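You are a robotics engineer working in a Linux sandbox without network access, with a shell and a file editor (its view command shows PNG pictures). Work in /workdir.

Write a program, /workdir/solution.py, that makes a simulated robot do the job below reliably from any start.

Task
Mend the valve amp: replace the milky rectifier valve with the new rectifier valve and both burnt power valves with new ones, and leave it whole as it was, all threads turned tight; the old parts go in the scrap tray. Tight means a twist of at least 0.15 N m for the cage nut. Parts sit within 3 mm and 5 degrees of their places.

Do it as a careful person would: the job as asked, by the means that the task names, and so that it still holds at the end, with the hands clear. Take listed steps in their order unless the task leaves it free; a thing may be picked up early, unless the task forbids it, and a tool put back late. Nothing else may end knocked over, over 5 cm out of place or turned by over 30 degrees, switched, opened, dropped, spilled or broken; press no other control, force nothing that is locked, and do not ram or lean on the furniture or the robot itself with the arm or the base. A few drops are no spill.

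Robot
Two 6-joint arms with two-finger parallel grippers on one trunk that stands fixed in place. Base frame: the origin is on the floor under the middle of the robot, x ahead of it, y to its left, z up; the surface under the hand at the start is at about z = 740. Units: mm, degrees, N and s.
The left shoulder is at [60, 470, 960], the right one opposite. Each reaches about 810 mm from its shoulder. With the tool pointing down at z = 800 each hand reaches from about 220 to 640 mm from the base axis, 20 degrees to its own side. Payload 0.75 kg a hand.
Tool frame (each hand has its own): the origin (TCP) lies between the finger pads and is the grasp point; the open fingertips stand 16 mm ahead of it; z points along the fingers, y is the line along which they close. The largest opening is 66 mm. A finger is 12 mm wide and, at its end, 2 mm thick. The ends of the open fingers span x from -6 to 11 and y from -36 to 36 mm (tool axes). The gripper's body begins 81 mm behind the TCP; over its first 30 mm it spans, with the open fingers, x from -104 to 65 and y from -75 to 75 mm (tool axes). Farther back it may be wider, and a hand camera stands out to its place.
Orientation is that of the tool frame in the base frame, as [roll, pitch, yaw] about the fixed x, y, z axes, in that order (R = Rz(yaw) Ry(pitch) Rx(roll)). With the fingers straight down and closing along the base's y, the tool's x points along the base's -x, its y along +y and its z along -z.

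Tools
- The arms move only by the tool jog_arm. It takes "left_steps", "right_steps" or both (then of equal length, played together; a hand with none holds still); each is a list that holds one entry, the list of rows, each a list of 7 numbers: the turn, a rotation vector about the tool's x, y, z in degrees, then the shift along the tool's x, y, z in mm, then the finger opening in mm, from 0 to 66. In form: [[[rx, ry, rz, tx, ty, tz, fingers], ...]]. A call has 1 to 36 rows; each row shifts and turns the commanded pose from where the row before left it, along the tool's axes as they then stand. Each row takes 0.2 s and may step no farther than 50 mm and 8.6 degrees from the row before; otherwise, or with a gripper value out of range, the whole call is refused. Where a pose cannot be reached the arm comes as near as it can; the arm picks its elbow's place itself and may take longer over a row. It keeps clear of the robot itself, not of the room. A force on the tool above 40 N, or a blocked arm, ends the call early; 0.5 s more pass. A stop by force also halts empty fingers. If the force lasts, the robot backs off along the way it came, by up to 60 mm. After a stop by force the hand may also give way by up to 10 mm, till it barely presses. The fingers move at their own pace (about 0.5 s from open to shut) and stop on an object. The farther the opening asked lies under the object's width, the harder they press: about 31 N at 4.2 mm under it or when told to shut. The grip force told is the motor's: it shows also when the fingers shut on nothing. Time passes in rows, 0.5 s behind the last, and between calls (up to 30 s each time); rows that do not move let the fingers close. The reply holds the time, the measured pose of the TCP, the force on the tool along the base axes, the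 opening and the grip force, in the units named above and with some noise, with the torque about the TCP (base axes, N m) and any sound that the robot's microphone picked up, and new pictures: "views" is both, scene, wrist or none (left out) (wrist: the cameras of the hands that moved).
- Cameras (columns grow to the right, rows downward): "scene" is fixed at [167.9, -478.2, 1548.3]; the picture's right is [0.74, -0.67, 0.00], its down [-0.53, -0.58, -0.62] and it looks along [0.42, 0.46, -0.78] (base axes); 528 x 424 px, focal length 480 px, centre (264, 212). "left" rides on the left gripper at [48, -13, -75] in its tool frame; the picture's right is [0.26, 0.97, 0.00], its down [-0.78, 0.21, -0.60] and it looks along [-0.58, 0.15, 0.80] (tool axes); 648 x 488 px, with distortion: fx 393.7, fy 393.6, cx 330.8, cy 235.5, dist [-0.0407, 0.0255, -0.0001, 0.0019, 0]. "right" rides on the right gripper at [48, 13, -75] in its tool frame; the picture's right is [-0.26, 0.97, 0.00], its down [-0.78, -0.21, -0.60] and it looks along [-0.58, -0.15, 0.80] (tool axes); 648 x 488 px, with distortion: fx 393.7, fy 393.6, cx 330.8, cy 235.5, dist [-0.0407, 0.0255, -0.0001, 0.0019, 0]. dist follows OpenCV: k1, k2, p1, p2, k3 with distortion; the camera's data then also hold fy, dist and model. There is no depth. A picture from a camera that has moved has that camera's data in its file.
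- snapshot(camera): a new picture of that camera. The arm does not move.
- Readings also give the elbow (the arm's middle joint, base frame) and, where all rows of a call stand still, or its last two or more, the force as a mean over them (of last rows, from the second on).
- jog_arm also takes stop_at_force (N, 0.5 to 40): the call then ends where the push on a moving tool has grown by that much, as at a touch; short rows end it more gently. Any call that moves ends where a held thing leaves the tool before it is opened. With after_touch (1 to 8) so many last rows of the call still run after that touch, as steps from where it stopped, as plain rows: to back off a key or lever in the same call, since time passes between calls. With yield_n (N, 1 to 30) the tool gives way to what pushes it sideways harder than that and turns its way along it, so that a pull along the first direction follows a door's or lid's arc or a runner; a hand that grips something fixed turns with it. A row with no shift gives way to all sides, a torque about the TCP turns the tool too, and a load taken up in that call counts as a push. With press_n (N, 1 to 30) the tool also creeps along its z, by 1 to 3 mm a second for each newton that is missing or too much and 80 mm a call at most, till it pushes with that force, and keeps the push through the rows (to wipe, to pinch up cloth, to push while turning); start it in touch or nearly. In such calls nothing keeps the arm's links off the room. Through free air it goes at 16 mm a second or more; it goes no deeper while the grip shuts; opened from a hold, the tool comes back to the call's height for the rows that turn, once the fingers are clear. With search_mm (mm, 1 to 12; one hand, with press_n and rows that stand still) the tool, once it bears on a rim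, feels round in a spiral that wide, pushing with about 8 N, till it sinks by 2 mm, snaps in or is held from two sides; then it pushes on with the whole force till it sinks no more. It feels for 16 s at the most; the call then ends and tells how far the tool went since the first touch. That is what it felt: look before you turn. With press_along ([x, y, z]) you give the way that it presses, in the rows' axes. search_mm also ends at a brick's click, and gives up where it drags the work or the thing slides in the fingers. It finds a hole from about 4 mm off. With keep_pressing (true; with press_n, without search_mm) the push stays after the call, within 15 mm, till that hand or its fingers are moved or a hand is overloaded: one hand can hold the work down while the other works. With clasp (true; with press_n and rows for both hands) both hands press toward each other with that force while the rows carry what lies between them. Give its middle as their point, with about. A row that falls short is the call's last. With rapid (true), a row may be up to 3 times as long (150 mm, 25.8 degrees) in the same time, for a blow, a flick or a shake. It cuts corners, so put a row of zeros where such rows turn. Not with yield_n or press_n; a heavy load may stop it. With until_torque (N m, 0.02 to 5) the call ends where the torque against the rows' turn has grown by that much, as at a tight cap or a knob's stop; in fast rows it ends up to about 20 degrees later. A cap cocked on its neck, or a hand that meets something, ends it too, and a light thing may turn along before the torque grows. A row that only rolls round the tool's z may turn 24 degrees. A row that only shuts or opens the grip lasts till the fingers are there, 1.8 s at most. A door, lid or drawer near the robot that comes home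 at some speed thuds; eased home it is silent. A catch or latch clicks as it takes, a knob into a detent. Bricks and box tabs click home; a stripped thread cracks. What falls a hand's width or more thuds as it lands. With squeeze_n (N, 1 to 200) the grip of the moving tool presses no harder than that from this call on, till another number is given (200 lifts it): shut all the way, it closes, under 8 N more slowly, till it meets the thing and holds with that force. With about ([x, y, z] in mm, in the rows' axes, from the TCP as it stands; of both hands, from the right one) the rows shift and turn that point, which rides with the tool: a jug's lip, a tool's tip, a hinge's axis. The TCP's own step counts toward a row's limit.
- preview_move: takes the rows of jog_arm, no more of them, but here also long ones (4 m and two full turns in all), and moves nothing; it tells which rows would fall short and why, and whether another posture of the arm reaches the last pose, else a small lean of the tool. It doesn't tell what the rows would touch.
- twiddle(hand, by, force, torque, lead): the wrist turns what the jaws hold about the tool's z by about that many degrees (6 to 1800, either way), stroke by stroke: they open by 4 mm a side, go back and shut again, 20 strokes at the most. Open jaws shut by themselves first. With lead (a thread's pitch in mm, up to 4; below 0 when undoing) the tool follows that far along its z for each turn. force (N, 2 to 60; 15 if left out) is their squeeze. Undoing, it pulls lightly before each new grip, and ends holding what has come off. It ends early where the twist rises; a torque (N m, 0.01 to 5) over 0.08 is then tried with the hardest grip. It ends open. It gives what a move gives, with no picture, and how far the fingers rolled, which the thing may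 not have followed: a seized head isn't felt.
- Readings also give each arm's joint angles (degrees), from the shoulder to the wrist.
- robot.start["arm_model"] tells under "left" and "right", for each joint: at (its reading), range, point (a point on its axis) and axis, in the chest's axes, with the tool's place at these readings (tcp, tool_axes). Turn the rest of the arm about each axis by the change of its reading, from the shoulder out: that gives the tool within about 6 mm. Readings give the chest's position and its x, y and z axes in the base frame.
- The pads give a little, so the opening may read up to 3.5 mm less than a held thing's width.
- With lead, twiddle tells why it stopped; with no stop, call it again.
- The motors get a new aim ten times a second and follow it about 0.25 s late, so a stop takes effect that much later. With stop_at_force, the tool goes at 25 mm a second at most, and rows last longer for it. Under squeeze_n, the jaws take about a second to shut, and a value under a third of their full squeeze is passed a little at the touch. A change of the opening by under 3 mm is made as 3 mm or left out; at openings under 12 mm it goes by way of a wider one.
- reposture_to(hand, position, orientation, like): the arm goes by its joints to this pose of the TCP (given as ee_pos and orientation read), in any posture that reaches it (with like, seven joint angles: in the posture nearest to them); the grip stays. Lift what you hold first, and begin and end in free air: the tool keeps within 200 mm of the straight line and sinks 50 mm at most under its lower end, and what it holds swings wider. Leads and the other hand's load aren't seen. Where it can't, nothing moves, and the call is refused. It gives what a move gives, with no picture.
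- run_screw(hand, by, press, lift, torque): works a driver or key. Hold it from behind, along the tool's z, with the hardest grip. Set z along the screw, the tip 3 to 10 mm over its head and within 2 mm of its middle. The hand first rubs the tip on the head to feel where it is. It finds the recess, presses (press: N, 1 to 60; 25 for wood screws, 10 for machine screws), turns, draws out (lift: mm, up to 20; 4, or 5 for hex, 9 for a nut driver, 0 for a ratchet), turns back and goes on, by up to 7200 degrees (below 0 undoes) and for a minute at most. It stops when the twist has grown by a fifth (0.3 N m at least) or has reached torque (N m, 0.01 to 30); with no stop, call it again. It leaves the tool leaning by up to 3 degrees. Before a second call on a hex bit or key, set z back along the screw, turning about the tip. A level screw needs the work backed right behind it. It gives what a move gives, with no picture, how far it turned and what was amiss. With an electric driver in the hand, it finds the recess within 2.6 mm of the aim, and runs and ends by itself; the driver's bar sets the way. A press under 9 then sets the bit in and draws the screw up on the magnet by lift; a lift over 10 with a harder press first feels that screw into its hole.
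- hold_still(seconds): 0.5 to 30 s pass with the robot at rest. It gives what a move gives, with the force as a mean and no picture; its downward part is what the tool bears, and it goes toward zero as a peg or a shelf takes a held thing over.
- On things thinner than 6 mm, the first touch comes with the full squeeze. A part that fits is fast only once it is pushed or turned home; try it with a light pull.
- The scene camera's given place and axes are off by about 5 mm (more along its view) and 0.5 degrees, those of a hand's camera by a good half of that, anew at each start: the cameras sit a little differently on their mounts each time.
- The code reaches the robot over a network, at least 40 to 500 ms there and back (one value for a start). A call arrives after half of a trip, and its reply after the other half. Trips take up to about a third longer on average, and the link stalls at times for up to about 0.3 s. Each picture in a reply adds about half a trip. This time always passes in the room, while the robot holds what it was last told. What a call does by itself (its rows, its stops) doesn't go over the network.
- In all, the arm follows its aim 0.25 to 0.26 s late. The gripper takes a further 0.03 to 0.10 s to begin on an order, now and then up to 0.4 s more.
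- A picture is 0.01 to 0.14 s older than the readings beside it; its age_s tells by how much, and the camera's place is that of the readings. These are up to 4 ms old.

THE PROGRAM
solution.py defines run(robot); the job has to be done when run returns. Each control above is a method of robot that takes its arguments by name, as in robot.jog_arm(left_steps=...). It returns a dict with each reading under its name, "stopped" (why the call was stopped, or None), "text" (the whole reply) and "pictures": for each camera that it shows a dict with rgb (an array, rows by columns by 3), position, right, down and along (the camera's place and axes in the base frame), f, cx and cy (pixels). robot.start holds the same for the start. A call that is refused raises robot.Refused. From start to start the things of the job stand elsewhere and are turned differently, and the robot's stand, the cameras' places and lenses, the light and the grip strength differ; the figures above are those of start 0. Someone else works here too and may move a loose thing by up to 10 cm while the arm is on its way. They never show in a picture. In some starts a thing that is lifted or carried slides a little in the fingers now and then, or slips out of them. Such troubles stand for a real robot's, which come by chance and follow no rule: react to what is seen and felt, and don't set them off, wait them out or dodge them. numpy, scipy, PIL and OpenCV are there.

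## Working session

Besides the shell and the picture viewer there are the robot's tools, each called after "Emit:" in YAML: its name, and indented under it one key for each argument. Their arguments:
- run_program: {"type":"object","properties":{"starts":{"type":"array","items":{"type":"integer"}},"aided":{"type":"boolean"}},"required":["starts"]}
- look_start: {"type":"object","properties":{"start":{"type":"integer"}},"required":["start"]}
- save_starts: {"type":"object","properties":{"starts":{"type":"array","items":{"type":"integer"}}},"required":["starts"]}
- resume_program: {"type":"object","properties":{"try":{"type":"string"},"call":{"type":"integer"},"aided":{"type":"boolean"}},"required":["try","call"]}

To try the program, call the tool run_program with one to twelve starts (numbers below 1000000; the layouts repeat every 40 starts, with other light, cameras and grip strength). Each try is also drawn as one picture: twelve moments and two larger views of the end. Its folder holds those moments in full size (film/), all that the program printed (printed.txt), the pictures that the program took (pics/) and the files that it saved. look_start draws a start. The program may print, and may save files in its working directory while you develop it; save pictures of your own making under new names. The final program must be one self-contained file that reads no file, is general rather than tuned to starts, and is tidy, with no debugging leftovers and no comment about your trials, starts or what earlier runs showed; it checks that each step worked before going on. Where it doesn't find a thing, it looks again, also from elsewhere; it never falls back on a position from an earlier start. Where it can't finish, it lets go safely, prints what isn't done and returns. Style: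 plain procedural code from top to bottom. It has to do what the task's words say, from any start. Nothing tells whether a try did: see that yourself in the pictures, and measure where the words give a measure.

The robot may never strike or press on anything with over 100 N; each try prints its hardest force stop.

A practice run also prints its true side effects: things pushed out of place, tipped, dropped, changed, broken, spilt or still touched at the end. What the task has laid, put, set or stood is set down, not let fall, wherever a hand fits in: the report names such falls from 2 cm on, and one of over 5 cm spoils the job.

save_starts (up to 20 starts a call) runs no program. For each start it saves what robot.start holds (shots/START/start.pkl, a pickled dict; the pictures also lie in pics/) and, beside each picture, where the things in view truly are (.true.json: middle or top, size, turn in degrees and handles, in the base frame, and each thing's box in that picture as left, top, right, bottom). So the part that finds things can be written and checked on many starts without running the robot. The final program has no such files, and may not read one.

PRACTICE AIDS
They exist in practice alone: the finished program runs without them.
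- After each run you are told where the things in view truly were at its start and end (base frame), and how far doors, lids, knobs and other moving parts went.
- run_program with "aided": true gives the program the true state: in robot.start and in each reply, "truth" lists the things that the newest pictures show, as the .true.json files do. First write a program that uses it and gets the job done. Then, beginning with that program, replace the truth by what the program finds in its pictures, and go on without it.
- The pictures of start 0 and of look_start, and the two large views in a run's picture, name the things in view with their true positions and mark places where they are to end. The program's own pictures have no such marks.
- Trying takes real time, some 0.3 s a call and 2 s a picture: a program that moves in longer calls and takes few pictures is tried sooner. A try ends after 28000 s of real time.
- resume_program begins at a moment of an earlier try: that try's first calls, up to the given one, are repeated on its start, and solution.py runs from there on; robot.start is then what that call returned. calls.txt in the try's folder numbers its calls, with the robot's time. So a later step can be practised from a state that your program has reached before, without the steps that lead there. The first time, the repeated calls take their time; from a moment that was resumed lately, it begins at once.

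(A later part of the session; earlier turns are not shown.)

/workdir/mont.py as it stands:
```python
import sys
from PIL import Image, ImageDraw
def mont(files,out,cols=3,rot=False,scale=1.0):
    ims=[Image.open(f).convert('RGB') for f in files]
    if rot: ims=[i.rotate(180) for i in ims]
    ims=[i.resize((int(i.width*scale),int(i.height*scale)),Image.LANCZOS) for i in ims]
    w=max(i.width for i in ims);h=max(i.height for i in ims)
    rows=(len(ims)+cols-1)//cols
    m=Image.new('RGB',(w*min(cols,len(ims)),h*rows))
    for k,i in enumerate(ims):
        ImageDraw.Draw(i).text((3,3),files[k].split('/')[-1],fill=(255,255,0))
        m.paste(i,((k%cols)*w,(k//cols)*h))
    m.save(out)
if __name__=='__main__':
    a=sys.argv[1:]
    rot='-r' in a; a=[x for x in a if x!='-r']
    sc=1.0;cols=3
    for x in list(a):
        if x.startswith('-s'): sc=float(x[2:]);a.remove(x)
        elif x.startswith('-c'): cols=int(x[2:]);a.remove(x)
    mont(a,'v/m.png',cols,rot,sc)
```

```bash
cd /workdir; cat src/f_job.py src/g_run.py
```

```text
# ---------------------------------------------------------------- handling things

SPOTS = [(x, y) for x in (-130, -180, -230) for y in range(-180, 181, 60)]        # on the table before the amp


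def grip_at(height, way, tilt, back=0.0, roll=0.0):
    """A hand's pose, in a thing's axes, that has the pads on its upright axis or so far back from it."""
    return hand_pose(0, 0, height, way, tilt) @ turn(z=roll) @ inv(place(*PADS) @ place(z=back))


def width_at(thing, grip):
    return thing["widths"][np.abs(grip[:3, 1]).argmax()]


def opening_for(thing, grip):
    return min(width_at(thing, grip) + (10 if thing["parent"] is None and doubt_about(thing) is FALLEN else 16), 66)


def choose_grip(cell, arms, thing, pose, grips, goals, ample, enough=1.0):
    """Of these grips on a thing at this pose, the first that leaves the joints and the hand ample room, here and at
    its goals, or else the roomiest. A loose round thing may be spun for that. Gives (arm, spin, grip) or None."""
    def room(arm, spin, grip):
        hand = pose @ turn(z=spin) @ grip
        if hand[2, 2] > -0.5 or abs(hand[2, 1]) > 0.5:
            return 0
        poses = [hand @ place(z=-70), hand @ place(z=-35), hand, up(hand, 35), *[goal @ grip for goal in goals]]
        least, but = ease(arm, *poses), [thing, other_arm(cell, arm)["hand"]]
        for gap, checked in (opening_for(thing, grip), poses), (66, poses[:1]), (width_at(thing, grip), poses[2:4]):
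            least = min(least, 2 * clearance(cell, arm, checked, gap, but).min()) if least > enough else least
        return least

    spins = sorted(range(-165, 181, 15), key=abs) if thing["round"] and thing["parent"] is not thing["seat"]["parent"] else [0]
    best = None
    for choice in [(arm, spin, grip) for arm in arms for grip in grips for spin in spins]:
        if enough < ample and (found := room(*choice)) > enough:
            best, enough = choice, found
    return best


def way_to_grip(cell, thing):
    """One of a thing's usual grips with its own arm, or else any grip with any arm. Gives (arm, spin, grip) or None."""
    arms = thing["arm"], other_arm(cell, thing["arm"])
    return (choose_grip(cell, arms[:1], thing, world_pose(thing), thing["grips"], thing["goals"], 13)
            or choose_grip(cell, arms, thing, world_pose(thing), thing["other_grips"], (), 4))


def approach(cell, arm, thing, grip):
    """Brings the open fingers around a thing, by sight, as long as the grip still suits what is seen."""
    park(cell, other_arm(cell, arm))
    travel(cell, arm, world_pose(thing) @ grip @ place(z=-70))
    for back, pace, within in (35, 20, 3), (0, 10, 1.6):
        sight(cell, arm, thing)
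        goal = world_pose(thing) @ grip @ place(z=-back)
        if back == 0 or clearance(cell, arm, [goal], but=[thing])[0] < 5:
            set_grip(arm, opening_for(thing, grip))
        if clearance(cell, arm, [goal], but=[thing])[0] < -1.5 or norm(gap_between(where(arm), goal)[3:]) > 15:
            raise Trouble(f"the {thing['name']} needs another grip")
        move(arm, goal, pace=pace, within=within)


def lift(arm, thing, grip, height, most):
    """Shuts the fingers on a thing and draws it up. Tells whether it rose by this height under `most` newtons."""
    set_grip(arm, 0)
    if abs(arm["gap"] + 1.6 - width_at(thing, grip)) > 4:
        raise Trouble(f"the fingers missed the {thing['name']}")
    in_hand = inv(where(arm)) @ world_pose(thing)
    in_hand[1, 3] -= carry(in_hand @ grip, PADS)[1]
    if not pull(arm, height, most):
        return False
    thing.update(pose=in_hand, parent=arm["hand"], held=True)
    arm["load"] = thing
    arm["lag_doubt"][:, 0, 0] += 0.1
    move(arm, up(where(arm), 34 - height), pace=10)
    return True


def pick(cell, thing):
    """Has a hand lift a thing, by one of its usual grips or else in any way. Gives that hand."""
    for arm in cell["left"], cell["right"]:
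        if arm["load"] is thing:
            return arm
    choice = way_to_grip(cell, thing)
    if choice is None:
        lose(cell, thing)
        raise Trouble(f"the {thing['name']} can't be reached")
    arm, spin, grip = choice
    thing["pose"] = thing["pose"] @ turn(z=spin)
    thing["well_held"] = arm is thing["arm"] and (among(grip, thing["grips"]) or among(thing, cell["old"]))
    approach(cell, arm, thing, grip)
    if not lift(arm, thing, grip, 14, thing["pull"]):
        raise Trouble(f"the {thing['name']} is held fast")
    return arm


def take(cell, thing):
    """Takes a thing up by a grip that serves for its job; if it lies badly for that, it is first moved and turned."""
    for _ in range(4):
        arm = pick(cell, thing)
        if thing["well_held"]:
            return
        put_down(cell, arm)
    raise Trouble(f"the {thing['name']} can't be turned the right way")


def let_go(arm, parent, slack):
    """Opens the fingers by so much; the load stays on its new parent."""
    if arm["load"] is not None:
        attach(arm["load"], parent)
    arm["load"] = None
    arm["lag_doubt"][:, 0, 0] += 0.1
    set_grip(arm, min(arm["gap"] + slack, 66))


def release(arm, parent=None):
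    """Lets go and backs away."""
    let_go(arm, parent, 16)
    ends = [up(where(arm) @ place(z=-back), rise) for back, rise in ((45, 25), (0, 50), (45, 0), (0, 0))]
    move(arm, max(ends, key=lambda end: ease(arm, end) > 0), pace=12)
    set_grip(arm, 66)


def put_down(cell, arm):
    """Sets the load on a free spot of the table: the right way up, and within reach of its best grips, if the hand can."""
    thing = arm["load"]

    def on_table(hand):
        return up(hand, TABLE - carry(hand @ thing["pose"], corners_of(thing))[:, 2].min())

    def awry(tilt):
        hand = on_table(hand_pose(0, 0, 0, 0, tilt))
        if min(carry(hand, shape["points"])[:, 2].min() for shape in arm["hand"]["parts"][:4]) < TABLE + 7:
            return np.inf
        return min(abs(lean(hand @ thing["pose"]) - abs(rest)) + 15 * rank for rank, rest in enumerate(thing["tilts"]))

    def goal(spot, way):
        return on_table(cell["amp"]["pose"] @ hand_pose(*spot, 0, way, tilt))

    def best_place():
        for grips, goals in (thing["grips"], thing["goals"]), (thing["other_grips"][:2], ()), (thing["other_grips"][2:18], ()):
            for each in free:
                if choose_grip(cell, [thing["arm"]], thing, goal(*each) @ thing["pose"], grips, goals, 4.1, 4):
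                    return each
        return free[0]

    look(cell, [arm], [(thing, IN_HAND)])
    tilt = min(range(-80, 81), key=awry)
    spots = sorted(SPOTS, key=lambda spot: norm(np.subtract(spot, thing["spot"])))
    free = [(spot, way) for spot in spots for way in sorted(range(-150, 181, 30), key=lambda way: abs(way - 90))
            if ease(arm, goal(spot, way), up(goal(spot, way), 60)) > 6
            and clearance(cell, arm, [up(goal(spot, way), 13)])[0] > 11]
    if not free:
        raise Trouble(f"there is no room for the {thing['name']}")
    spot, way = best_place()
    travel(cell, arm, up(goal(spot, way), 40))
    look(cell, [arm], [(thing, IN_HAND)])
    move(arm, up(goal(spot, way), 12), within=4)
    lower(arm, goal(spot, way))
    release(arm)
    settle(cell, thing)
    sight(cell, arm, thing)
    settle(cell, thing)


def mate(cell, arms, home, depth):
    """Lines the first arm's load up over its home on the amp, by sight, and feels it onto what guides it there.
    `depth` is how far above its home it first touches. Gives the hand's pose that has it home."""
    arm, thing = arms[0], arms[0]["load"]

    def goal(height, x=0.0, y=0.0):
        return place(x, y, height) @ cell["amp"]["pose"] @ home @ inv(thing["pose"])

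    def foot():
        return thing["pose"][:3, 3]

    move(arm, goal(depth + 14), pace=10, within=3, point=foot())
    seen = look(cell, arms, [(thing, IN_HAND)])
    for x, y in ((0, 0), (0, -1.2), (-1.2, 0), (0, 1.2), (1.2, 0)):
        for _ in range(4):
            move(arm, goal(depth + 5, x, y), pace=10, within=1, point=foot())
            if look(cell, arms, [(thing, IN_HAND)]):
                seen = True
                if norm(miss_of(arm, goal(depth + 5, x, y), foot())[:2]) < 1.2:
                    break
        if not seen:
            raise Trouble(f"the {thing['name']} can't be seen in the fingers")
        ring = [(x + 1.5 * np.cos(angle), y + 1.5 * np.sin(angle)) for angle in np.radians(range(0, 541, 30))]
        for wiggle in [], [], ring:
            push(arm, [goal(depth - 2, *spot) for spot in ((x, y), *wiggle, (x, y))], -3, foot())
            if miss_of(arm, goal(depth), foot())[2] < -2.5:
                return goal(0)
    raise Trouble(f"the {thing['name']} didn't go on")


def check_home(cell, arms, thing, home, spread):
    """Looks whether a thing that was let go sits at its home on the amp."""
    thing["pose"] = home.copy()
    seen = look(cell, arms, [(thing, spread)])
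    x, y, z = (thing["pose"] - home)[:3, 3]
    if not (seen and np.hypot(x, y) < 3 and -4 < z < 2 and lean(thing["pose"]) < 3.5):
        lose(cell, thing)
        raise Trouble(f"the {thing['name']} isn't down in its place")


# ---------------------------------------------------------------- the steps of the job

NUT_GRIP = hand_pose(0, 0, 13.5, 90, 15) @ place(-2, 0, -10)
HALF_STROKE = np.array([0, 0, 0, 0, 0, 30])
NUT_HOME, CAGE_HOME = place(0, STUD, DECK + 3), place(z=DECK)
THREAD = 6.0                      # how high the nut rises on the stud before it comes free, at 1 mm a turn


def loose_thing(name, arm, pose, parts, parent=None, round=False, tilts=(0,), leans=(), yaws=range(-90, 90, 8), **more):
    """A thing that an arm looks after; with a parent, it is in its seat. It rests at these yaws and tilts, the right one first,
    or leans on something by these angles. One that is handled also has: its widths along its axes, its usual grips,
    the goals that those must reach, other grips, the pull that it may take, and the spot where it is best put down."""
    seat = None if parent is None else body(pose, parent=parent)
    return body(pose, parts, parent, name=name, arm=arm, seat=seat, round=round, tilts=tilts, leans=leans, yaws=yaws, **more)


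def valve_thing(name, arm, pose, parent, kind, grips, goals=()):
    height, width = kind["height"], kind["glass"] + kind["base"]
    others = [grip_at(at, 0, side * tilt, back) for back in (0, 4) for at in (height - 32, height - 18, 22)
              for tilt in (90, 70, 110, 50, 130, 35, 145) for side in (1, -1)]
    return loose_thing(name, arm, pose, valve_shape(kind, name == "new valve"), parent, True, (93, -93, 0), (20, 73, 113),
                       kind=kind, widths=(width, width), grips=[grip_at(height - 26, *grip) for grip in grips],
                       goals=goals, other_grips=others, pull=32, spot=(-130, 0))


def nut_grips(askew):
    """Grips for a nut in any stance, across its rim or else on its faces, and so many degrees askew."""
    tilts = [side * tilt for tilt in (48, 138, 25, 65, 115, 160, 0, 90, 180) for side in (1, -1)]
    return ([grip_at(12 if abs(tilt) <= 90 else 8, 0, tilt, 2.5, askew) for tilt in tilts]
            + [grip_at(9, 0, 90, back, roll + askew) for back in (0, 4) for roll in (90, -90)])


def list_things(cell, amp):
    """Notes the things of the job; the tray and the holder are as yet only guessed, to the amp's left and right."""
    left, right = cell["left"], cell["right"]
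    tray = loose_thing("scrap tray", left, amp["pose"] @ place(0, 300), tray_shape(), yaws=range(-45, 45, 5))
    holder = loose_thing("valve holder", right, amp["pose"] @ place(-20, -250), holder_shape())
    across = [grip_at(114, way, tilt) for tilt in (0, 20, -20, 40, -40) for way in (90, -90)]
    along = [grip_at(111, way, side * tilt) for tilt in (50, 60, 70, 78) for side in (1, -1) for way in (0, 180)]
    cage = loose_thing("cage", right, CAGE_HOME, cage_shape(), amp, False, (0, 90, -90), widths=(15, 60),
                       grips=[grip_at(114, 90, tilt) for tilt in (40, 44, 48)],
                       goals=[amp["pose"] @ up(CAGE_HOME, height) for height in (0, 115)],
                       other_grips=across + along, pull=15, spot=(-230, 0))
    nut = loose_thing("nut", right, NUT_HOME, nut_shape(), amp, True, (0, 90, -90, 180, 56, -56),
                      (20, 38, 73, 107, 124, 142, 160), range(-90, 90, 15), widths=(24, 24, 18), grips=[NUT_GRIP], goals=(),
                      other_grips=nut_grips(0) + nut_grips(22) + nut_grips(-22), pull=15, spot=(-130, -120))
    old, new = [], []
    for y, x, kind in zip(SOCKETS, SLOTS, KINDS):
        home = place(0, y, SEATED)
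        way = bearing(left, carry(amp["pose"], home[:3, 3])) - heading(amp["pose"])
        old.append(valve_thing("old valve", left, home @ turn(z=way), amp, kind, [(0, tilt) for tilt in range(42, 55, 2)]))
        new.append(valve_thing("new valve", right, place(x, 0, 4), holder, kind,
                               [(way, tilt) for way in (66, 24, 45) for tilt in (30, 24, 36, 18, 12, 48, 54)],
                               [amp["pose"] @ up(home, height) for height in (0, 60)]))
    cell.update(amp=amp, tray=tray, holder=holder, cage=cage, nut=nut, old=old, new=new)
    cell["things"] += [amp, tray, holder, cage, nut, *old, *new]


def survey(cell):
    """Finds the amp with both hands, then the scrap tray and the holder of new valves."""
    arms = cell["right"], cell["left"]
    if "amp" not in cell:
        hands, (one, two) = zip(*[find_amp(cell, arm) for arm in arms])
        amp = body(shifted(one, gap_between(one, two) / 2), amp_shape(), name="amp")
        for arm, hand in zip(arms, hands):
            set_joints(arm, camera_pose(arm["picture"]) @ inv(arm["told_mount"]))
            arm["hand"]["pose"] = amp["pose"] @ hand
            learn_warp(arm)
            pause(arm)
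        list_things(cell, amp)
    find(cell, cell["tray"])
    find(cell, cell["holder"])


def twirl(arm, nut, way, rounds, torque):
    """Turns the nut by rounds of three strokes of the wrist, an eighth of a turn each; way 1 tightens.
    The hand ends open. Tells whether the nut resisted with this torque."""
    pose = world_pose(nut["parent"]) @ place(0, STUD, nut["pose"][2, 3]) @ NUT_GRIP
    move(arm, pose, within=1.5)
    aim, half = aim_for(arm, joints_for(arm, pose)), HALF_STROKE * way
    regrip = [(aim - half, 33), (aim - half, 33), (aim - half, 0)]
    stroke = [(aim + half, 0), (aim + half, 0), (aim + half, 33)]
    for _ in range(rounds):
        play(arm, regrip, rest=0)
        if abs(arm["gap"] + 1.6 - nut["widths"][0]) > 5:
            raise Trouble("the fingers missed the nut")
        if play(arm, (stroke + regrip) * 2 + stroke, rest=0, until_torque=torque):
            set_grip(arm, 33)
            return True
        nut["pose"][2, 3] = np.clip(nut["pose"][2, 3] - way * 3 / 8, NUT_HOME[2, 3], NUT_HOME[2, 3] + THREAD)
    play(arm, [(aim, 33)])
    return False


def lift_nut(arm, nut):
    """Tries to lift the nut right after an undoing half stroke, since a fresh grip can turn it back into its thread."""
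    aim = aim_for(arm, arm["joints"])
    play(arm, [(aim + HALF_STROKE, 33), (aim + HALF_STROKE, 33), (aim + HALF_STROKE, 0), (aim, 0)])
    if lift(arm, nut, NUT_GRIP, 5, 9):
        return True
    set_grip(arm, 33)
    return False


def take_nut_off(cell):
    right, nut = cell["right"], cell["nut"]
    if nut["parent"] is cell["amp"]:
        approach(cell, right, nut, NUT_GRIP)
        for count in range(12):
            twirl(right, nut, -1, 3, 1.5)
            if count >= 5 and lift_nut(right, nut):
                break
        else:
            raise Trouble("the nut doesn't come off")
    set_nut_aside(cell, DECK + 1.5)


def set_nut_aside(cell, level):
    """Moves the nut to the table if it is in a hand, or has fallen onto something above this level where a hand gets at it."""
    nut = cell["nut"]
    if nut["held"] or carry(world_pose(nut), corners_of(nut))[:, 2].min() > TABLE + level and way_to_grip(cell, nut):
        put_down(cell, pick(cell, nut))


def take_cage_off(cell):
    amp, cage = cell["amp"], cell["cage"]
    arm = pick(cell, cage)
    for height in (45, 110):
        over = amp["pose"] @ up(CAGE_HOME, height)
        x, y, z = (over - world_pose(cage))[:3, 3]
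        if np.hypot(x, y) < 20 and z > 0:
            move(arm, over @ inv(cage["pose"]), pace=10, within=4)
    put_down(cell, arm)


def scrap_valve(cell, number):
    left, tray, valve = cell["left"], cell["tray"], cell["old"][number]

    def in_tray():
        return np.abs(carry(inv(tray["pose"]) @ world_pose(valve), middle_of(valve))).max() < 65

    def lay():
        tilt = min(range(-40, 41), key=lambda tilt: abs(lean(hand_pose(0, 0, 0, 0, tilt) @ valve["pose"]) - 93))
        pose = hand_pose(0, 0, 0, 180 if tilt < 0 else 0, tilt)
        middle, base = carry(pose @ valve["pose"], [middle_of(valve), (0, 0, 12)])
        return tray["pose"] @ place(-middle[0], 38 * (1 - number) - middle[1], 4 + valve["kind"]["base"] - base[2]) @ pose

    if not valve["held"] and in_tray() and way_to_grip(cell, valve) is None:
        return
    take(cell, valve)
    travel(cell, left, up(lay(), 70))
    if not look(cell, [left], [(tray, ON_TABLE), (valve, IN_HAND)]):
        lose(cell, tray)
        raise Trouble("the scrap tray isn't where it was")
    move(left, up(lay(), 40), up(lay(), 14), pace=15, within=3)
    lower(left, lay())
    let_go(left, None, 9)
    move(left, up(where(left), 60), pace=15)
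    set_grip(left, 66)
    move(left, up(where(left), 50))
    if not look(cell, [left], [(valve, (8, 8, 4, 8, 8, 0)), (tray, ON_TABLE)]):
        find(cell, valve)
    if not in_tray():
        raise Trouble("an old valve isn't in the scrap tray")


def fit_valve(cell, number):
    left, right, amp, valve = cell["left"], cell["right"], cell["amp"], cell["new"][number]
    home = place(0, SOCKETS[number], SEATED)
    take(cell, valve)
    travel(cell, right, amp["pose"] @ up(home, 40) @ inv(valve["pose"]))
    travel(cell, left, facing(left, carry(amp["pose"] @ home, (0, 0, 25)), -50, 15, 280))
    goal = mate(cell, [right, left], home, 12)
    right["heard"] = ""
    for force in range(6, 43, 4):
        push(right, [goal], -force)
        if "snap" in right["heard"] or right["force"][2] > 30:
            break
    release(right, amp)
    check_home(cell, [right, left], valve, home, (1, 1, 3, 2, 2, 0))


def put_cage_on(cell):
    left, right, amp, cage = cell["left"], cell["right"], cell["amp"], cell["cage"]
    take(cell, cage)
    travel(cell, right, amp["pose"] @ up(CAGE_HOME, 112) @ inv(cage["pose"]))
    travel(cell, left, facing(left, carry(amp["pose"], (0, 50, 110)), -35, 15, 330))
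    for height in (105, 60):
        look(cell, [right, left], [(cage, IN_HAND)])
        move(right, amp["pose"] @ up(CAGE_HOME, height) @ inv(cage["pose"]), pace=10, within=2.5)
    lower(right, mate(cell, [right, left], CAGE_HOME, 14))
    release(right, amp)
    check_home(cell, [right, left], cage, CAGE_HOME, (2, 2, 3, 2, 2, 1))


def put_nut_on(cell):
    """Sets the nut on its stud. If it has fallen to where the cage is in the way, that comes off once more."""
    right, amp, cage, nut = cell["right"], cell["amp"], cell["cage"], cell["nut"]
    if cage["parent"] is amp and not nut["held"] and way_to_grip(cell, nut) is None:
        take_cage_off(cell)
    if cage["parent"] is not amp:
        if not cage["held"]:
            set_nut_aside(cell, 8)
        put_cage_on(cell)
    take(cell, nut)
    travel(cell, right, amp["pose"] @ up(NUT_HOME, 40) @ inv(nut["pose"]))
    push(right, [up(mate(cell, [right], NUT_HOME, 12.5), THREAD - 1)], -3)
    release(right, amp)
    check_home(cell, [right], nut, up(NUT_HOME, THREAD), (1.5, 1.5, 2, 1, 1, 0))


def tighten_nut(cell):
    """Runs the nut down till it is seen to be down and resists more twist than the job asks for, three times over."""
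    right, nut = cell["right"], cell["nut"]
    if nut["parent"] is not cell["amp"]:
        put_nut_on(cell)
    approach(cell, right, nut, NUT_GRIP)
    for _ in range(10):
        firm = all(twirl(right, nut, 1, rounds, 0.2) for rounds in (3, 1, 1))
        nut["pose"] = place(0, STUD, nut["pose"][2, 3])
        look(cell, [right], [(nut, (0, 0, 1.5, 0, 0, 0))])
        if firm and nut["pose"][2, 3] < NUT_HOME[2, 3] + THREAD / 2:
            return release(right)
    raise Trouble("the nut doesn't come tight")


STEPS = [("find the amp, the scrap tray and the new valves", survey),
         ("take the cage nut off", take_nut_off),
         ("take the cage off", take_cage_off),
         ("clear the amp's top", set_nut_aside, 8),
         ("scrap the milky rectifier valve", scrap_valve, 0),
         ("scrap the first burnt power valve", scrap_valve, 1),
         ("scrap the second burnt power valve", scrap_valve, 2),
         ("keep the amp's top clear", set_nut_aside, 8),
         ("fit the new rectifier valve", fit_valve, 0),
         ("fit the first new power valve", fit_valve, 1),
         ("fit the second new power valve", fit_valve, 2),
         ("put the cage back", put_cage_on),
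         ("put the cage nut back", put_nut_on),
         ("turn the cage nut tight", tighten_nut)]


# ---------------------------------------------------------------- the job as a whole

def recover(cell):
    """After trouble: frees the hands from the work, and finds what is lost."""
    for arm in cell["left"], cell["right"]:
        pause(arm)
        if ease(arm, where(arm)) < 2:
            draw_in(arm)
        load = arm["load"]
        if load is not None and arm["gap"] > 5:
            pull(arm, 20, 12)
        elif arm["gap"] < 60 or where(arm)[2, 3] < TABLE + 220:
            if load is not None:
                lose(cell, load)
            release(arm)
    if cell["lost"] is not None:
        find(cell, cell["lost"])


def attempt(robot, cell, step, *arguments):
    """Does a step, beginning it anew after trouble. Tells whether it worked."""
    for count in range(10):
        try:
            if count:
                recover(cell)
            step(cell, *arguments)
            return True
        except (Trouble, robot.Refused) as trouble:
            print(f"Trouble: {trouble}.")
    return False


def withdraw(cell, arm):
    """Sets down what a hand still holds, and takes the hand away from the work."""
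    cell["lost"] = None
    if arm["load"] is not None:
        put_down(cell, arm)
    park(cell, arm)


def run(robot):
    left, right = new_arm(robot, "left"), new_arm(robot, "right")
    cell = dict(left=left, right=right, lost=None, things=[left["hand"], right["hand"], body(np.eye(4), stand_shape())])
    for number, (_, *step) in enumerate(STEPS):
        if not attempt(robot, cell, *step):
            print("Not done:", "; ".join(text for text, *_ in STEPS[number:]) + ".")
            break
    else:
        print("The amp is mended.")
    for arm in sorted((left, right), key=lambda arm: arm["load"] is not None):
        attempt(robot, cell, withdraw, arm)
```

```bash
cd /workdir; cat src/e_look.py src/b_shapes.py
```

```text
# ---------------------------------------------------------------- looking: what is where, and where the hands truly are

def warp_slopes(arm):
    return slopes_by(lambda warp: true_pose(arm, arm["joints"], warp), arm["warp"])


def facing(arm, target, way, tilt, distance):
    """The hand's pose at which its camera sees the target between the fingertips, from this far."""
    pose, eye = hand_pose(0, 0, 0, way, tilt), arm["told_mount"][:3, 3]
    sight = ((0, 0, 10) - eye) / norm((0, 0, 10) - eye)
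    return place(*target - carry(pose, eye + distance * sight)) @ pose


def photograph(arm):
    """Takes a picture with a hand's camera and frees the hand for a fit by the doubt about its pose."""
    picture = arm["picture"] = arm["robot"].snapshot(camera=arm["name"])["pictures"][arm["name"]]
    away = 1e3 if arm["learned"] is None else norm(gap_between(arm["learned"], where(arm)) * (1, 1, 1, 3, 3, 3))
    keep = np.where(np.arange(15) < 9, 1, 0.9 * np.exp(-away / 150))
    arm["warp"] *= keep
    arm["doubt"] = np.outer(keep, keep) * arm["doubt"] + np.diag((1 - keep ** 2) * WARP_DOUBT ** 2)
    set_joints(arm, camera_pose(picture) @ inv(arm["told_mount"]))
    slopes = warp_slopes(arm)
    arm["hand"]["spread"] = 1.2 * np.sqrt(np.diag(slopes @ arm["doubt"] @ slopes.T))
    return picture


def learn_warp(arm):
    """Changes the warp so that it gives the hand's fitted pose."""
    seen = where(arm)
    for _ in range(3):
        slopes = warp_slopes(arm)
        link = arm["doubt"] @ slopes.T
        arm["warp"] += link @ inv(slopes @ link) @ gap_between(true_pose(arm, arm["joints"]), seen)
    noise = 9 * arm["hand"]["doubt"] + np.diag([0.04] * 3 + [0.005] * 3)
    arm["doubt"] -= link @ inv(slopes @ link + noise) @ link.T
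    arm["hand"]["pose"], arm["hand"]["step"], arm["learned"] = seen, np.zeros(6), seen


def fix(thing, keep=True):
    """Ends a thing's fit: it stays as fitted, or else as it was."""
    if keep:
        thing["pose"] = own_pose(thing)
    thing["step"], thing["spread"] = np.zeros(6), np.zeros(6)


def attach(thing, parent, held=False):
    pose = world_pose(thing)
    thing.update(pose=pose if parent is None else inv(world_pose(parent)) @ pose, parent=parent, held=held)


def root_of(thing):
    return thing if thing["parent"] is None else root_of(thing["parent"])


def matches(cell, thing, share=0.5):
    """Whether a thing, with what stands on it, fitted the last pictures. Less is asked of an old valve in its socket,
    where it stands dark before dark things."""
    if among(thing, cell["old"]) and thing["parent"] is cell["amp"]:
        share *= 0.75
    return share_matched([other for other in cell["things"] if thing is other or thing is other["parent"]]) > share


def look(cell, arms, loose=()):
    """Fits the hands and the loose (thing, spread) pairs to new pictures of these hands' cameras.
    Tells whether the hands fit, and the first loose thing too, about where it was; a poor fit changes nothing."""
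    roots = [cell["amp"], cell["left"]["hand"], cell["right"]["hand"]] + [root_of(thing) for thing, _ in loose]
    things = [thing for thing in cell["things"] if among(root_of(thing), roots)]
    views = [(photograph(arm), arm["camera"], things) for arm in arms]
    for thing, spread in loose:
        thing["spread"] = np.array(spread, float)

    def fits(share):
        return share_matched(things) > share and all(matches(cell, thing) for thing, _ in loose[:1])

    search(views)
    for unsure in (things, [thing for thing, _ in loose]):
        if unsure and not fits(0.62):
            for thing in unsure:
                thing["spread"] *= 2.5
            search(views)
    good = fits(0.5) and all(thing["held"] or norm(thing["step"][:3]) < 10 + 2.5 * spread[0] for thing, spread in loose[:1])
    for thing, _ in loose:
        fix(thing, good and matches(cell, thing))
    for arm in arms:
        if good:
            learn_warp(arm)
        fix(arm["hand"], False)
    return good


def calibrate_camera(arm):
    """Finds how the camera truly sits, from the fingers in its pictures at several openings."""
    robot, name = arm["robot"], arm["name"]
    shots = [(robot.start["pictures"][name], robot.start[name + "_finger_gap"])]
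    for opening in (20, 42, 66):
        set_grip(arm, opening)
        shots.append((robot.snapshot(camera=name)["pictures"][name], arm["gap"]))
    arm["told_mount"] = inv(forward(arm, arm["joints"])) @ camera_pose(shots[-1][0])
    camera = body(arm["told_mount"], spread=[2.6] * 3 + [0.3] * 3)
    fingers = [body(np.eye(4), hand_shape(gap, (-1, 0, -2))) for _, gap in shots]
    search([(picture, camera, [pair]) for (picture, _), pair in zip(shots, fingers)], 8)
    arm["camera"]["pose"] = own_pose(camera)
    return share_matched(fingers) > 0.65


def bearing(arm, point):
    """The compass direction from an arm's shoulder to a point."""
    return np.degrees(np.arctan2(point[1] - 470 * arm["side"], point[0] - 60))


def other_arm(cell, arm):
    return cell["right" if arm is cell["left"] else "left"]


def park(cell, arm):
    pose = hand_pose(320, 300 * arm["side"], 1020, -30 * arm["side"], 10)
    if norm(miss_of(arm, pose)) > 40:
        travel(cell, arm, pose)


def find_amp(cell, arm):
    """Seeks the amp with a hand's camera, to which it may seem to lean.
    Gives the hand's pose in the amp's axes, and the amp's pose on the table."""
    park(cell, other_arm(cell, arm))
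    stances = [turn(z=yaw) @ turn(y=tilt) for yaw in range(-30, 31, 5) for tilt in (-3, 3)]
    for y, way, tilt in ((0, 30, 8), (-90, 45, 20), (90, 30, 8), (0, 45, 15)):
        travel(cell, arm, facing(arm, (520, y * arm["side"], TABLE + 40), -way * arm["side"], tilt, 450))
        if not calibrate_camera(arm):
            continue
        picture = photograph(arm)
        amp = body(np.eye(4), amp_shape())
        cage = body(place(z=DECK), cage_shape(), amp)
        arm["hand"]["spread"] = np.array([12, 12, 12, 0.5, 0.5, 0.5])
        hunt([(picture, arm["camera"], [arm["hand"], amp, cage])], amp, stances, (520, 0, TABLE), 170, 10)
        hand, yaw = inv(own_pose(amp)) @ where(arm), heading(own_pose(amp))
        fix(arm["hand"], False)
        if amp["seen"] > 100 and min(share_matched([amp]), share_matched([cage])) > 0.5 and share_matched([amp, cage]) > 0.65:
            return hand, upright(*(where(arm) - turn(z=yaw) @ hand)[:2, 3], TABLE, yaw)
    raise Trouble("the amp wasn't found")


def screened(eye, point, things):
    """Whether any of these things stands on the way from an eye to nearly a point."""
    for thing in things:
        start, end = carry(inv(world_pose(thing)), [eye, 0.1 * eye + 0.9 * point])
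        if any(shape["solid"] and hidden(shape, start, end[None], 4)[0] for shape in thing["parts"]):
            return True
    return False


def peer(cell, arm, target, distance, aside=0, past=()):
    """Brings a hand's camera to see a point from this far, past these things. Tells whether it can."""
    for tilt in (0, 15, -15, 30):
        pose = facing(arm, target, bearing(arm, target) + aside, tilt, distance)
        eye = carry(pose, arm["told_mount"][:3, 3])
        if ease(arm, pose) > 3 and clearance(cell, arm, [pose])[0] > 20 and not screened(eye, target, past):
            travel(cell, arm, pose)
            return True
    return False


def corners_of(thing):
    return np.concatenate([shape["points"] for shape in thing["parts"] if shape["solid"]])


def middle_of(thing):
    return (corners_of(thing).min(0) + corners_of(thing).max(0)) / 2


def all_but(cell, thing):
    """All that is known, but for the hands, a thing and what stands on it."""
    roots = thing, cell["left"]["hand"], cell["right"]["hand"]
    return [other for other in cell["things"] if not among(root_of(other), roots)]


def survey_view(cell, arm, thing):
    """A new view in which to hunt for a thing; whatever else is known can only hide it there."""
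    look(cell, [arm])
    group = [other for other in cell["things"] if root_of(other) is thing]
    others = [body(world_pose(other), [dict(shape, looks=(None, None)) for shape in other["parts"]])
              for other in cell["things"] if not among(other, group)]
    camera = body(world_pose(arm["camera"]), spread=(1.5, 1.5, 1.5, 0, 0, 0))
    if "kind" in thing:
        mask(arm["picture"], camera, others)
    return arm["picture"], camera, group + others


def settle(cell, thing):
    """Notes that a loose thing is in its seat, or rests flat on what is under it, if it was seen nearly so."""
    pose, middle, seat = thing["pose"], middle_of(thing), thing["seat"]
    if seat and norm((pose - world_pose(seat))[:2, 3]) < 8 and lean(pose) < 10:
        return attach(thing, seat["parent"])
    floor = floor_map(all_but(cell, thing))
    for tilt in thing["tilts"]:
        stance = turn(z=heading(pose)) @ turn(y=tilt) @ place(*-middle)
        flat = place(*resting(floor, thing, stance, carry(pose, [middle]))[0]) @ stance
        if norm(gap_between(flat, pose)) < 13:
            thing["pose"] = flat


def lose(cell, thing):
    """Notes that a thing has to be found, somewhere around where it was."""
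    pose = world_pose(thing)
    thing.update(pose=upright(*pose[:2, 3], TABLE, heading(pose)), parent=None, held=False)
    cell["lost"] = thing


def seek(cell, views, thing, tilts, centre, reach, pitch):
    """Hunts for a thing in its seat, and at these tilts around a point. Tells whether it may be there."""
    stances = [turn(z=heading(cell["amp"]["pose"]) + yaw) @ turn(y=tilt) @ place(*-middle_of(thing))
               for tilt in tilts for yaw in ([0] if thing["round"] and tilt % 180 == 0 else thing["yaws"])]
    guesses = [world_pose(each) for each in (thing, thing["seat"]) if each]
    hunt(views, thing, stances, centre, reach, pitch, floor_map(all_but(cell, thing)), guesses)
    fix(thing)
    return matches(cell, thing, 0.4)


def confirm(cell, arm, thing, view):
    """Takes a closer look, from another side, at where a view shows a lost thing. Tells whether it is there.
    One that may lean on something has to fit very well, or else from two sides."""
    tilts = [*thing["tilts"], *[side * tilt for tilt in thing["leans"] for side in (1, -1)]]
    size, past = np.ptp(corners_of(thing), axis=0).max(), all_but(cell, thing) if thing["leans"] else ()
    views, there = [view], False
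    for aside in (-25, 25, 0, -65, 65):
        target, before = carry(thing["pose"], middle_of(thing)), there
        if any(peer(cell, arm, target, size + far, aside * arm["side"], past) for far in (150, 230)):
            views = [survey_view(cell, arm, thing)] + views[:2]
            seek(cell, views, thing, tilts, target, 15, 3)
            there = look(cell, [arm], [(thing, doubt_about(thing))])
            if before or not (there and thing["leans"]) or matches(cell, thing, 0.7):
                break
    return there


def find(cell, thing):
    """Seeks a thing ever farther around where it was, with one hand's camera and then the other's."""
    lose(cell, thing)
    last, views = thing["pose"], []
    for arm in thing["arm"], other_arm(cell, thing["arm"]):
        park(cell, other_arm(cell, arm))
        for x, y, aside in ((0, 0, 0), (0, 0, -50), (0, 0, 50), (-150, 0, 0), (0, 150, 0), (0, -150, 0),
                            (-150, 150, 0), (-150, -150, 0), (120, 0, 0)):
            target, thing["pose"] = carry(last, (0, 0, 30)) + (x, y, 0), last
            if peer(cell, arm, target, 380, aside):
                views = [survey_view(cell, arm, thing)] + views[:2]
                if seek(cell, views, thing, thing["tilts"], target, 140, 5) and confirm(cell, arm, thing, views[0]):
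                    cell["lost"] = None
                    return settle(cell, thing)
    raise Trouble(f"the {thing['name']} wasn't found")


def sight(cell, arm, thing):
    """Looks at a thing from nearby; it has to be about where it was."""
    root = root_of(thing)
    loose = [(root, doubt_about(root))] * (root is not cell["amp"]) + [(thing, IN_PLACE)] * (root is not thing)
    seen = look(cell, [arm], loose)
    if not (seen and matches(cell, thing)):
        lose(cell, thing if seen else loose[0][0])
        raise Trouble(f"the {thing['name']} isn't where it was")


# ---------------------------------------------------------------- the things of the job and the hands

TABLE = 740.0
STAND = (170.0, 835.0)            # the front and the top of what the arms stand on
DECK = 54.0                       # the amp's top, over the table
SOCKETS = (57.0, 0.0, -57.0)      # along the amp, from its middle; the first takes the rectifier
SEATED = 56.0                     # a valve's foot in its socket, over the table
STUD = -124.0                     # along the amp; the cage's other tab sits on a pin opposite
SLOTS = (64.0, 0.0, -64.0)        # along the holder; the first holds the rectifier
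RECTIFIER = dict(height=90.5, glass=16.1, base=17.4, mica=13.9)
POWER = dict(height=82.0, glass=14.2, base=15.8, mica=12.4)
KINDS = (RECTIFIER, POWER, POWER)

ANY, DARK, PALE, LIGHTER, DARKER = (0, 0, 0), (-1, -1, -1), (1, -2, 0), (1, 0, 0), (-1, 0, 0)
RED, BRASS, YELLOW, GREY = (0, 3, 0), (0, 0, 4), (0, -2, 3), (-0.5, -2, -3)


def rod(low, high, radius, look=None, x=0.0, y=0.0, **more):
    return part(turned([(low, radius), (high, radius)], x, y), look, **more)


def disc(z, radius, look, x=0.0, y=0.0, **more):
    return rod(z - 0.1, z, radius, look, x, y, opaque=False, **more)


def amp_shape():
    """Origin on the table under the middle socket; x points away from the front panel."""
    shell = np.concatenate([box((x, 135.3), (-150, 150), (z, DECK), 2) for x, z in ((-43, 8.3), (-44, 49))])
    parts = [part(box((-44, 135.3), (-150, 150), (8.3, DECK), 2), plain=True),
             part(shell, RED, opaque=False),
             part(box((-43.8, -43.7), (-148.6, 148.6), (9.6, 52.8)), (1, -2, 1), opaque=False),
             part(box((-66, -44), (-126, -110), (18, 34)), opaque=False),
             part(box((86.7, 116.9), (64.3, 137.7), (DECK, 120.1), 1), DARK),
             part(box((87, 117), (-138.2, -72.3), (DECK, 109.1), 1), DARK),
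             part(box((74.6, 129.4), (72, 130), (55.2, 111.8), 5.8), DARK),
             part(box((74.6, 129.4), (-130.2, -80.7), (55.2, 100.6), 5.8), DARK),
             rod(DECK, 68, 3, y=-STUD), rod(DECK, 69.5, 2.8, (0, -2, 0), y=STUD)]
    for y, z, radius in ((32, 105, 15.1), (-8.2, 101, 12.1), (-44.4, 101, 12.1)):
        parts += [rod(DECK, z, radius, None, 104.2, y), disc(z, radius, PALE, 104.2, y)]
    for y in (-40, 10, 60):
        parts.append(part(carry(place(0, y, 26.1) @ turn(y=-90), turned([(44, 10.6), (58, 8.5)])), (-1, 0, -1)))
    for y in SOCKETS:
        parts += [rod(DECK, 68.1, 16, PALE, y=y), disc(68.1, 4, DARKER, y=y)]
    return parts


def cage_shape():
    """Origin in the middle of its underside."""
    parts = [part(box((-28.5, 28.5), (-87.5, 87.5), (0, 99)), fallen=PALE),
             part(box((-6.7, 6.7), (-30, 30), (100, 120), 3), DARK),
             part(box((-29.1, 29.1), (-88.1, 88.1), (100.1, 100.2)), ANY, opaque=False)]
    for side in (-1, 1):
        parts += [part(box((-12, 12), (80 * side, 135 * side), (2.8, 2.9)), PALE), disc(2.9, 3.3, DARKER, y=side * STUD)]
    return parts


def nut_shape():
    """Origin in the middle of its underside."""
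    faces = [disc(z + 0.05, radius - 0.2, ANY) for z, radius in ((0, 8), (6, 12), (18, 12))]
    return [rod(0, 6, 8, BRASS), rod(6, 18, 12, BRASS), disc(0.05, 3.1, DARKER), disc(18.05, 3.1, ANY, fallen=DARKER), *faces]


def valve_shape(kind, new):
    """Origin at the foot of its spigot."""
    height, glass, base, mica = kind.values()
    cap = dome(height, glass, 11)
    bulb = turned([(28, glass)] + cap)
    parts = [rod(0, 12, 4, solid=False), rod(12, 33, base, ANY if kind is RECTIFIER else DARK, fallen=ANY)]
    if not new:
        return parts + [part(bulb, PALE) if kind is RECTIFIER else part(bulb, DARK, ANY)]
    return parts + [part(bulb, opaque=False), part(turned(cap), ANY, ()), rod(39.7, 40.2, mica, LIGHTER, fallen=ANY),
                    rod(height - 19, height - 18.5, mica, fallen=ANY), rod(40.4, height - 19, 7.3, DARKER, fallen=()),
                    rod(30, height - 8, 9, fallen=GREY, opaque=False, nearest=280)]


def holder_shape():
    return [part(box((-93.8, 93.8), (-27.8, 27.8), (0, 16.2)), ANY, plain=True)]


def tray_shape():
    corners = [turned([(0, 11.7), (28.5, 11.7)], x, y, 16) for x in (-63.4, 63.4) for y in (-63.4, 63.4)]
    walls = [part(carry(turn(z=yaw), box((71, 75), (-75, 75), (0, 28.5))), opaque=False) for yaw in (0, 90, 180, 270)]
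    return [part(np.concatenate(corners), YELLOW, opaque=False, solid=False),
            part(box((-72, 72), (-72, 72), (0, 4)), plain=True), *walls]


def stand_shape():
    return [part(box((-200, STAND[0]), (-600, 600), (TABLE, STAND[1])), opaque=False)]


def hand_shape(gap, look=None):
    """In the tool's axes; only the fingers' ends can have a look."""
    parts = [part(box((-35, 17), (-75, 75), (-105, -81))), part(box((-35, 25), (-25, 25), (-220, -105))),
             part(box((-104, -50), (-22, 22), (-140, -92))), part(box((42, 66), (-26, 26), (-120, -68)), opaque=False)]
    for side in (-1, 1):
        def piece(*levels):
            return [(x, side * (gap / 2 + y), z) for z, xs, ys in levels for x in xs for y in ys]
        waist = (-30.65, (-17.4, 18.6), (4.3, 20.9))
        parts += [part(piece((16.3, (-1.2, 8.8), (0, 1.75)), waist), look),
                  part(piece((-30, *waist[1:]), (-47, (-28, 28), (5.5, 26)), (-81, (-20, 20), (6, 26))))]
    return parts
```

```bash
cd /workdir; ls runs/069_start6 | grep -E "fit_(18[0-9])|hunt" | head -30; python3 mont.py -c3 runs/069_start6/fit_180_0.jpg runs/069_start6/fit_182_0.jpg runs/069_start6/fit_183_0.jpg runs/069_start6/fit_185_0.jpg runs/069_start6/fit_187_0.jpg runs/069_start2/fit_204_0.jpg; cat dev/replay.py; cat /tmp/r16x.py
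```

```text
fit_180_0.jpg
fit_182_0.jpg
fit_183_0.jpg
fit_185_0.jpg
fit_187_0.jpg
hunt_022_0.jpg
hunt_024_0.jpg
hunt_024_1.jpg
hunt_028_0.jpg
hunt_030_0.jpg
hunt_030_1.jpg
hunt_128_0.jpg
hunt_130_0.jpg
hunt_130_1.jpg
hunt_180_0.jpg
hunt_182_0.jpg
hunt_182_1.jpg
hunt_292_0.jpg
hunt_294_0.jpg
hunt_294_1.jpg
"""offline cell for recorded pictures of unhooked runs"""
import sys,glob,os,time,pickle; sys.path.insert(0,'/workdir/dev')
import main as m; from main import *
from data import load_pic
import viz
np.set_printoptions(precision=1,suppress=True,linewidth=200)
S0=pickle.load(open('/workdir/shots/0/start.pkl','rb'))
class R:
    start=S0; file=None
    def snapshot(s,camera): return dict(pictures={camera:load_pic(s.file)})
def files(run,name): return sorted(glob.glob(f'/workdir/runs/{run}/pics/*_{name}.png'))
def build(run,names=('right',)):
    r=R(); left,right=new_arm(r,'left'),new_arm(r,'right')
    cell=dict(left=left,right=right,lost=None,things=[left['hand'],right['hand'],body(np.eye(4),stand_shape())])
    amp=body(upright(501,-50,TABLE),amp_shape(),name='amp'); list_things(cell,amp)
    for a in left,right: set_joints(a,hand_pose(320,300*a['side'],1020,-30*a['side'],10))
    for name in names:
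        arm=cell[name]; f=files(run,name); key=f'/tmp/rp_{run}_{name}.pkl'
        if not os.path.exists(key):
            shots=[(load_pic(p),g) for p,g in zip(f[:4],(66,20,42,66))]
            camera=body(arm["told_mount"],spread=[2.6]*3+[0.3]*3)
            fingers=[body(np.eye(4),hand_shape(gap,(-1,0,-2))) for _,gap in shots]
            search([(p,camera,[pair]) for (p,_),pair in zip(shots,fingers)],8)
            arm['camera']['pose']=own_pose(camera)
            r.file=f[4]; picture=photograph(arm)
            a=body(np.eye(4),amp_shape()); c=body(place(z=DECK),cage_shape(),a)
            arm["hand"]["spread"]=np.array([12,12,12,.5,.5,.5])
            hunt([(picture,arm["camera"],[arm["hand"],a,c])],a,[turn(z=y)@turn(y=t) for y in range(-30,31,5) for t in(-3,3)],(520,0,TABLE),170,10)
            hand=inv(own_pose(a))@where(arm); fix(arm['hand'],False); arm['hand']['pose']=amp['pose']@hand; learn_warp(arm)
            for p in f[5:8]: r.file=p; look(cell,[arm])
            pickle.dump((arm['camera']['pose'],arm['warp'],arm['doubt'],arm['learned']),open(key,'wb'))
        arm['camera']['pose'],arm['warp'],arm['doubt'],arm['learned']=pickle.load(open(key,'rb'))
    return r,cell
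def at(r,run,n,name='right'): r.file=f'/workdir/runs/{run}/pics/{n:03d}_{name}.png'
V={}
_refine=m.refine
def refine(views,*a,**k):
    V['views']=views; return _refine(views,*a,**k)
m.refine=refine
def told(t):
    P=world_pose(t); return f"{carry(P,middle_of(t))} {heading(P):.0f}/{lean(P):.0f} {t['match']:.2f}/{t['seen']}"
import sys; sys.path.insert(0,'/workdir/dev')
from replay import *
ims=[]
_fix=m.fix
def fix(t,keep=True):
    if t is V.get('nut') and V.get('save'):
        if V['draw']: ims.append(viz.draw(V['views'][0],3,False,1,f"{V['save']} {told(t)}",(carry(world_pose(t),middle_of(t)),330)))
        print(V['save'],told(t),keep,f"{time.time()-V['t']:.0f}s")
    _fix(t,keep)
m.fix=fix
def trip(r,run,cell,last,a,b,c,*more):
    R_=cell['right']; nut=V['nut']=cell['nut']; nut['pose']=last; nut['parent']=None
    V['draw']=0;V['t']=time.time()
    V['save']=None; at(r,run,a); v=survey_view(cell,R_,nut); V['save']=a; ok=seek(cell,[v],nut,nut['tilts'],last[:3,3]+(0,0,30),140,5)
    V['draw']=1;V['t']=time.time()
    V['save']=None; at(r,run,b); v2=survey_view(cell,R_,nut); V['save']=b; ok=seek(cell,[v2,v],nut,[t+k for t in nut['tilts'] for k in (0,-20,20)],carry(nut['pose'],middle_of(nut)),15,3)
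    V['draw']=0
    V['save']=c; at(r,run,c); look(cell,[R_],[(nut,doubt_about(nut))]); settle(cell,nut); print('  settled',told(nut))
    V['draw']=1
    for c in more: V['save']=c; at(r,run,c); look(cell,[R_],[(nut,doubt_about(nut))])
run='066_start162'; r,cell=build(run); cell['holder']['pose']=upright(466,-304,TABLE,5); cell['tray']['pose']=upright(537,230,TABLE)
for p in 45,47: at(r,run,p); look(cell,[cell['right']])
trip(r,run,cell,upright(501,-174,TABLE),130,132,133,136,139,149)
run='066_start163'; r,cell=build(run); cell['holder']['pose']=upright(456,-275,TABLE,11); cell['tray']['pose']=upright(536,224,TABLE)
cell['things']=[t for t in cell['things'] if not among(t,cell['old']+cell['new'])]
for abc in (422,424,425),(430,432,433),(439,441,442),(449,451,452): trip(r,run,cell,upright(375,-110,TABLE),*abc)
viz.sheet(ims,4)
```

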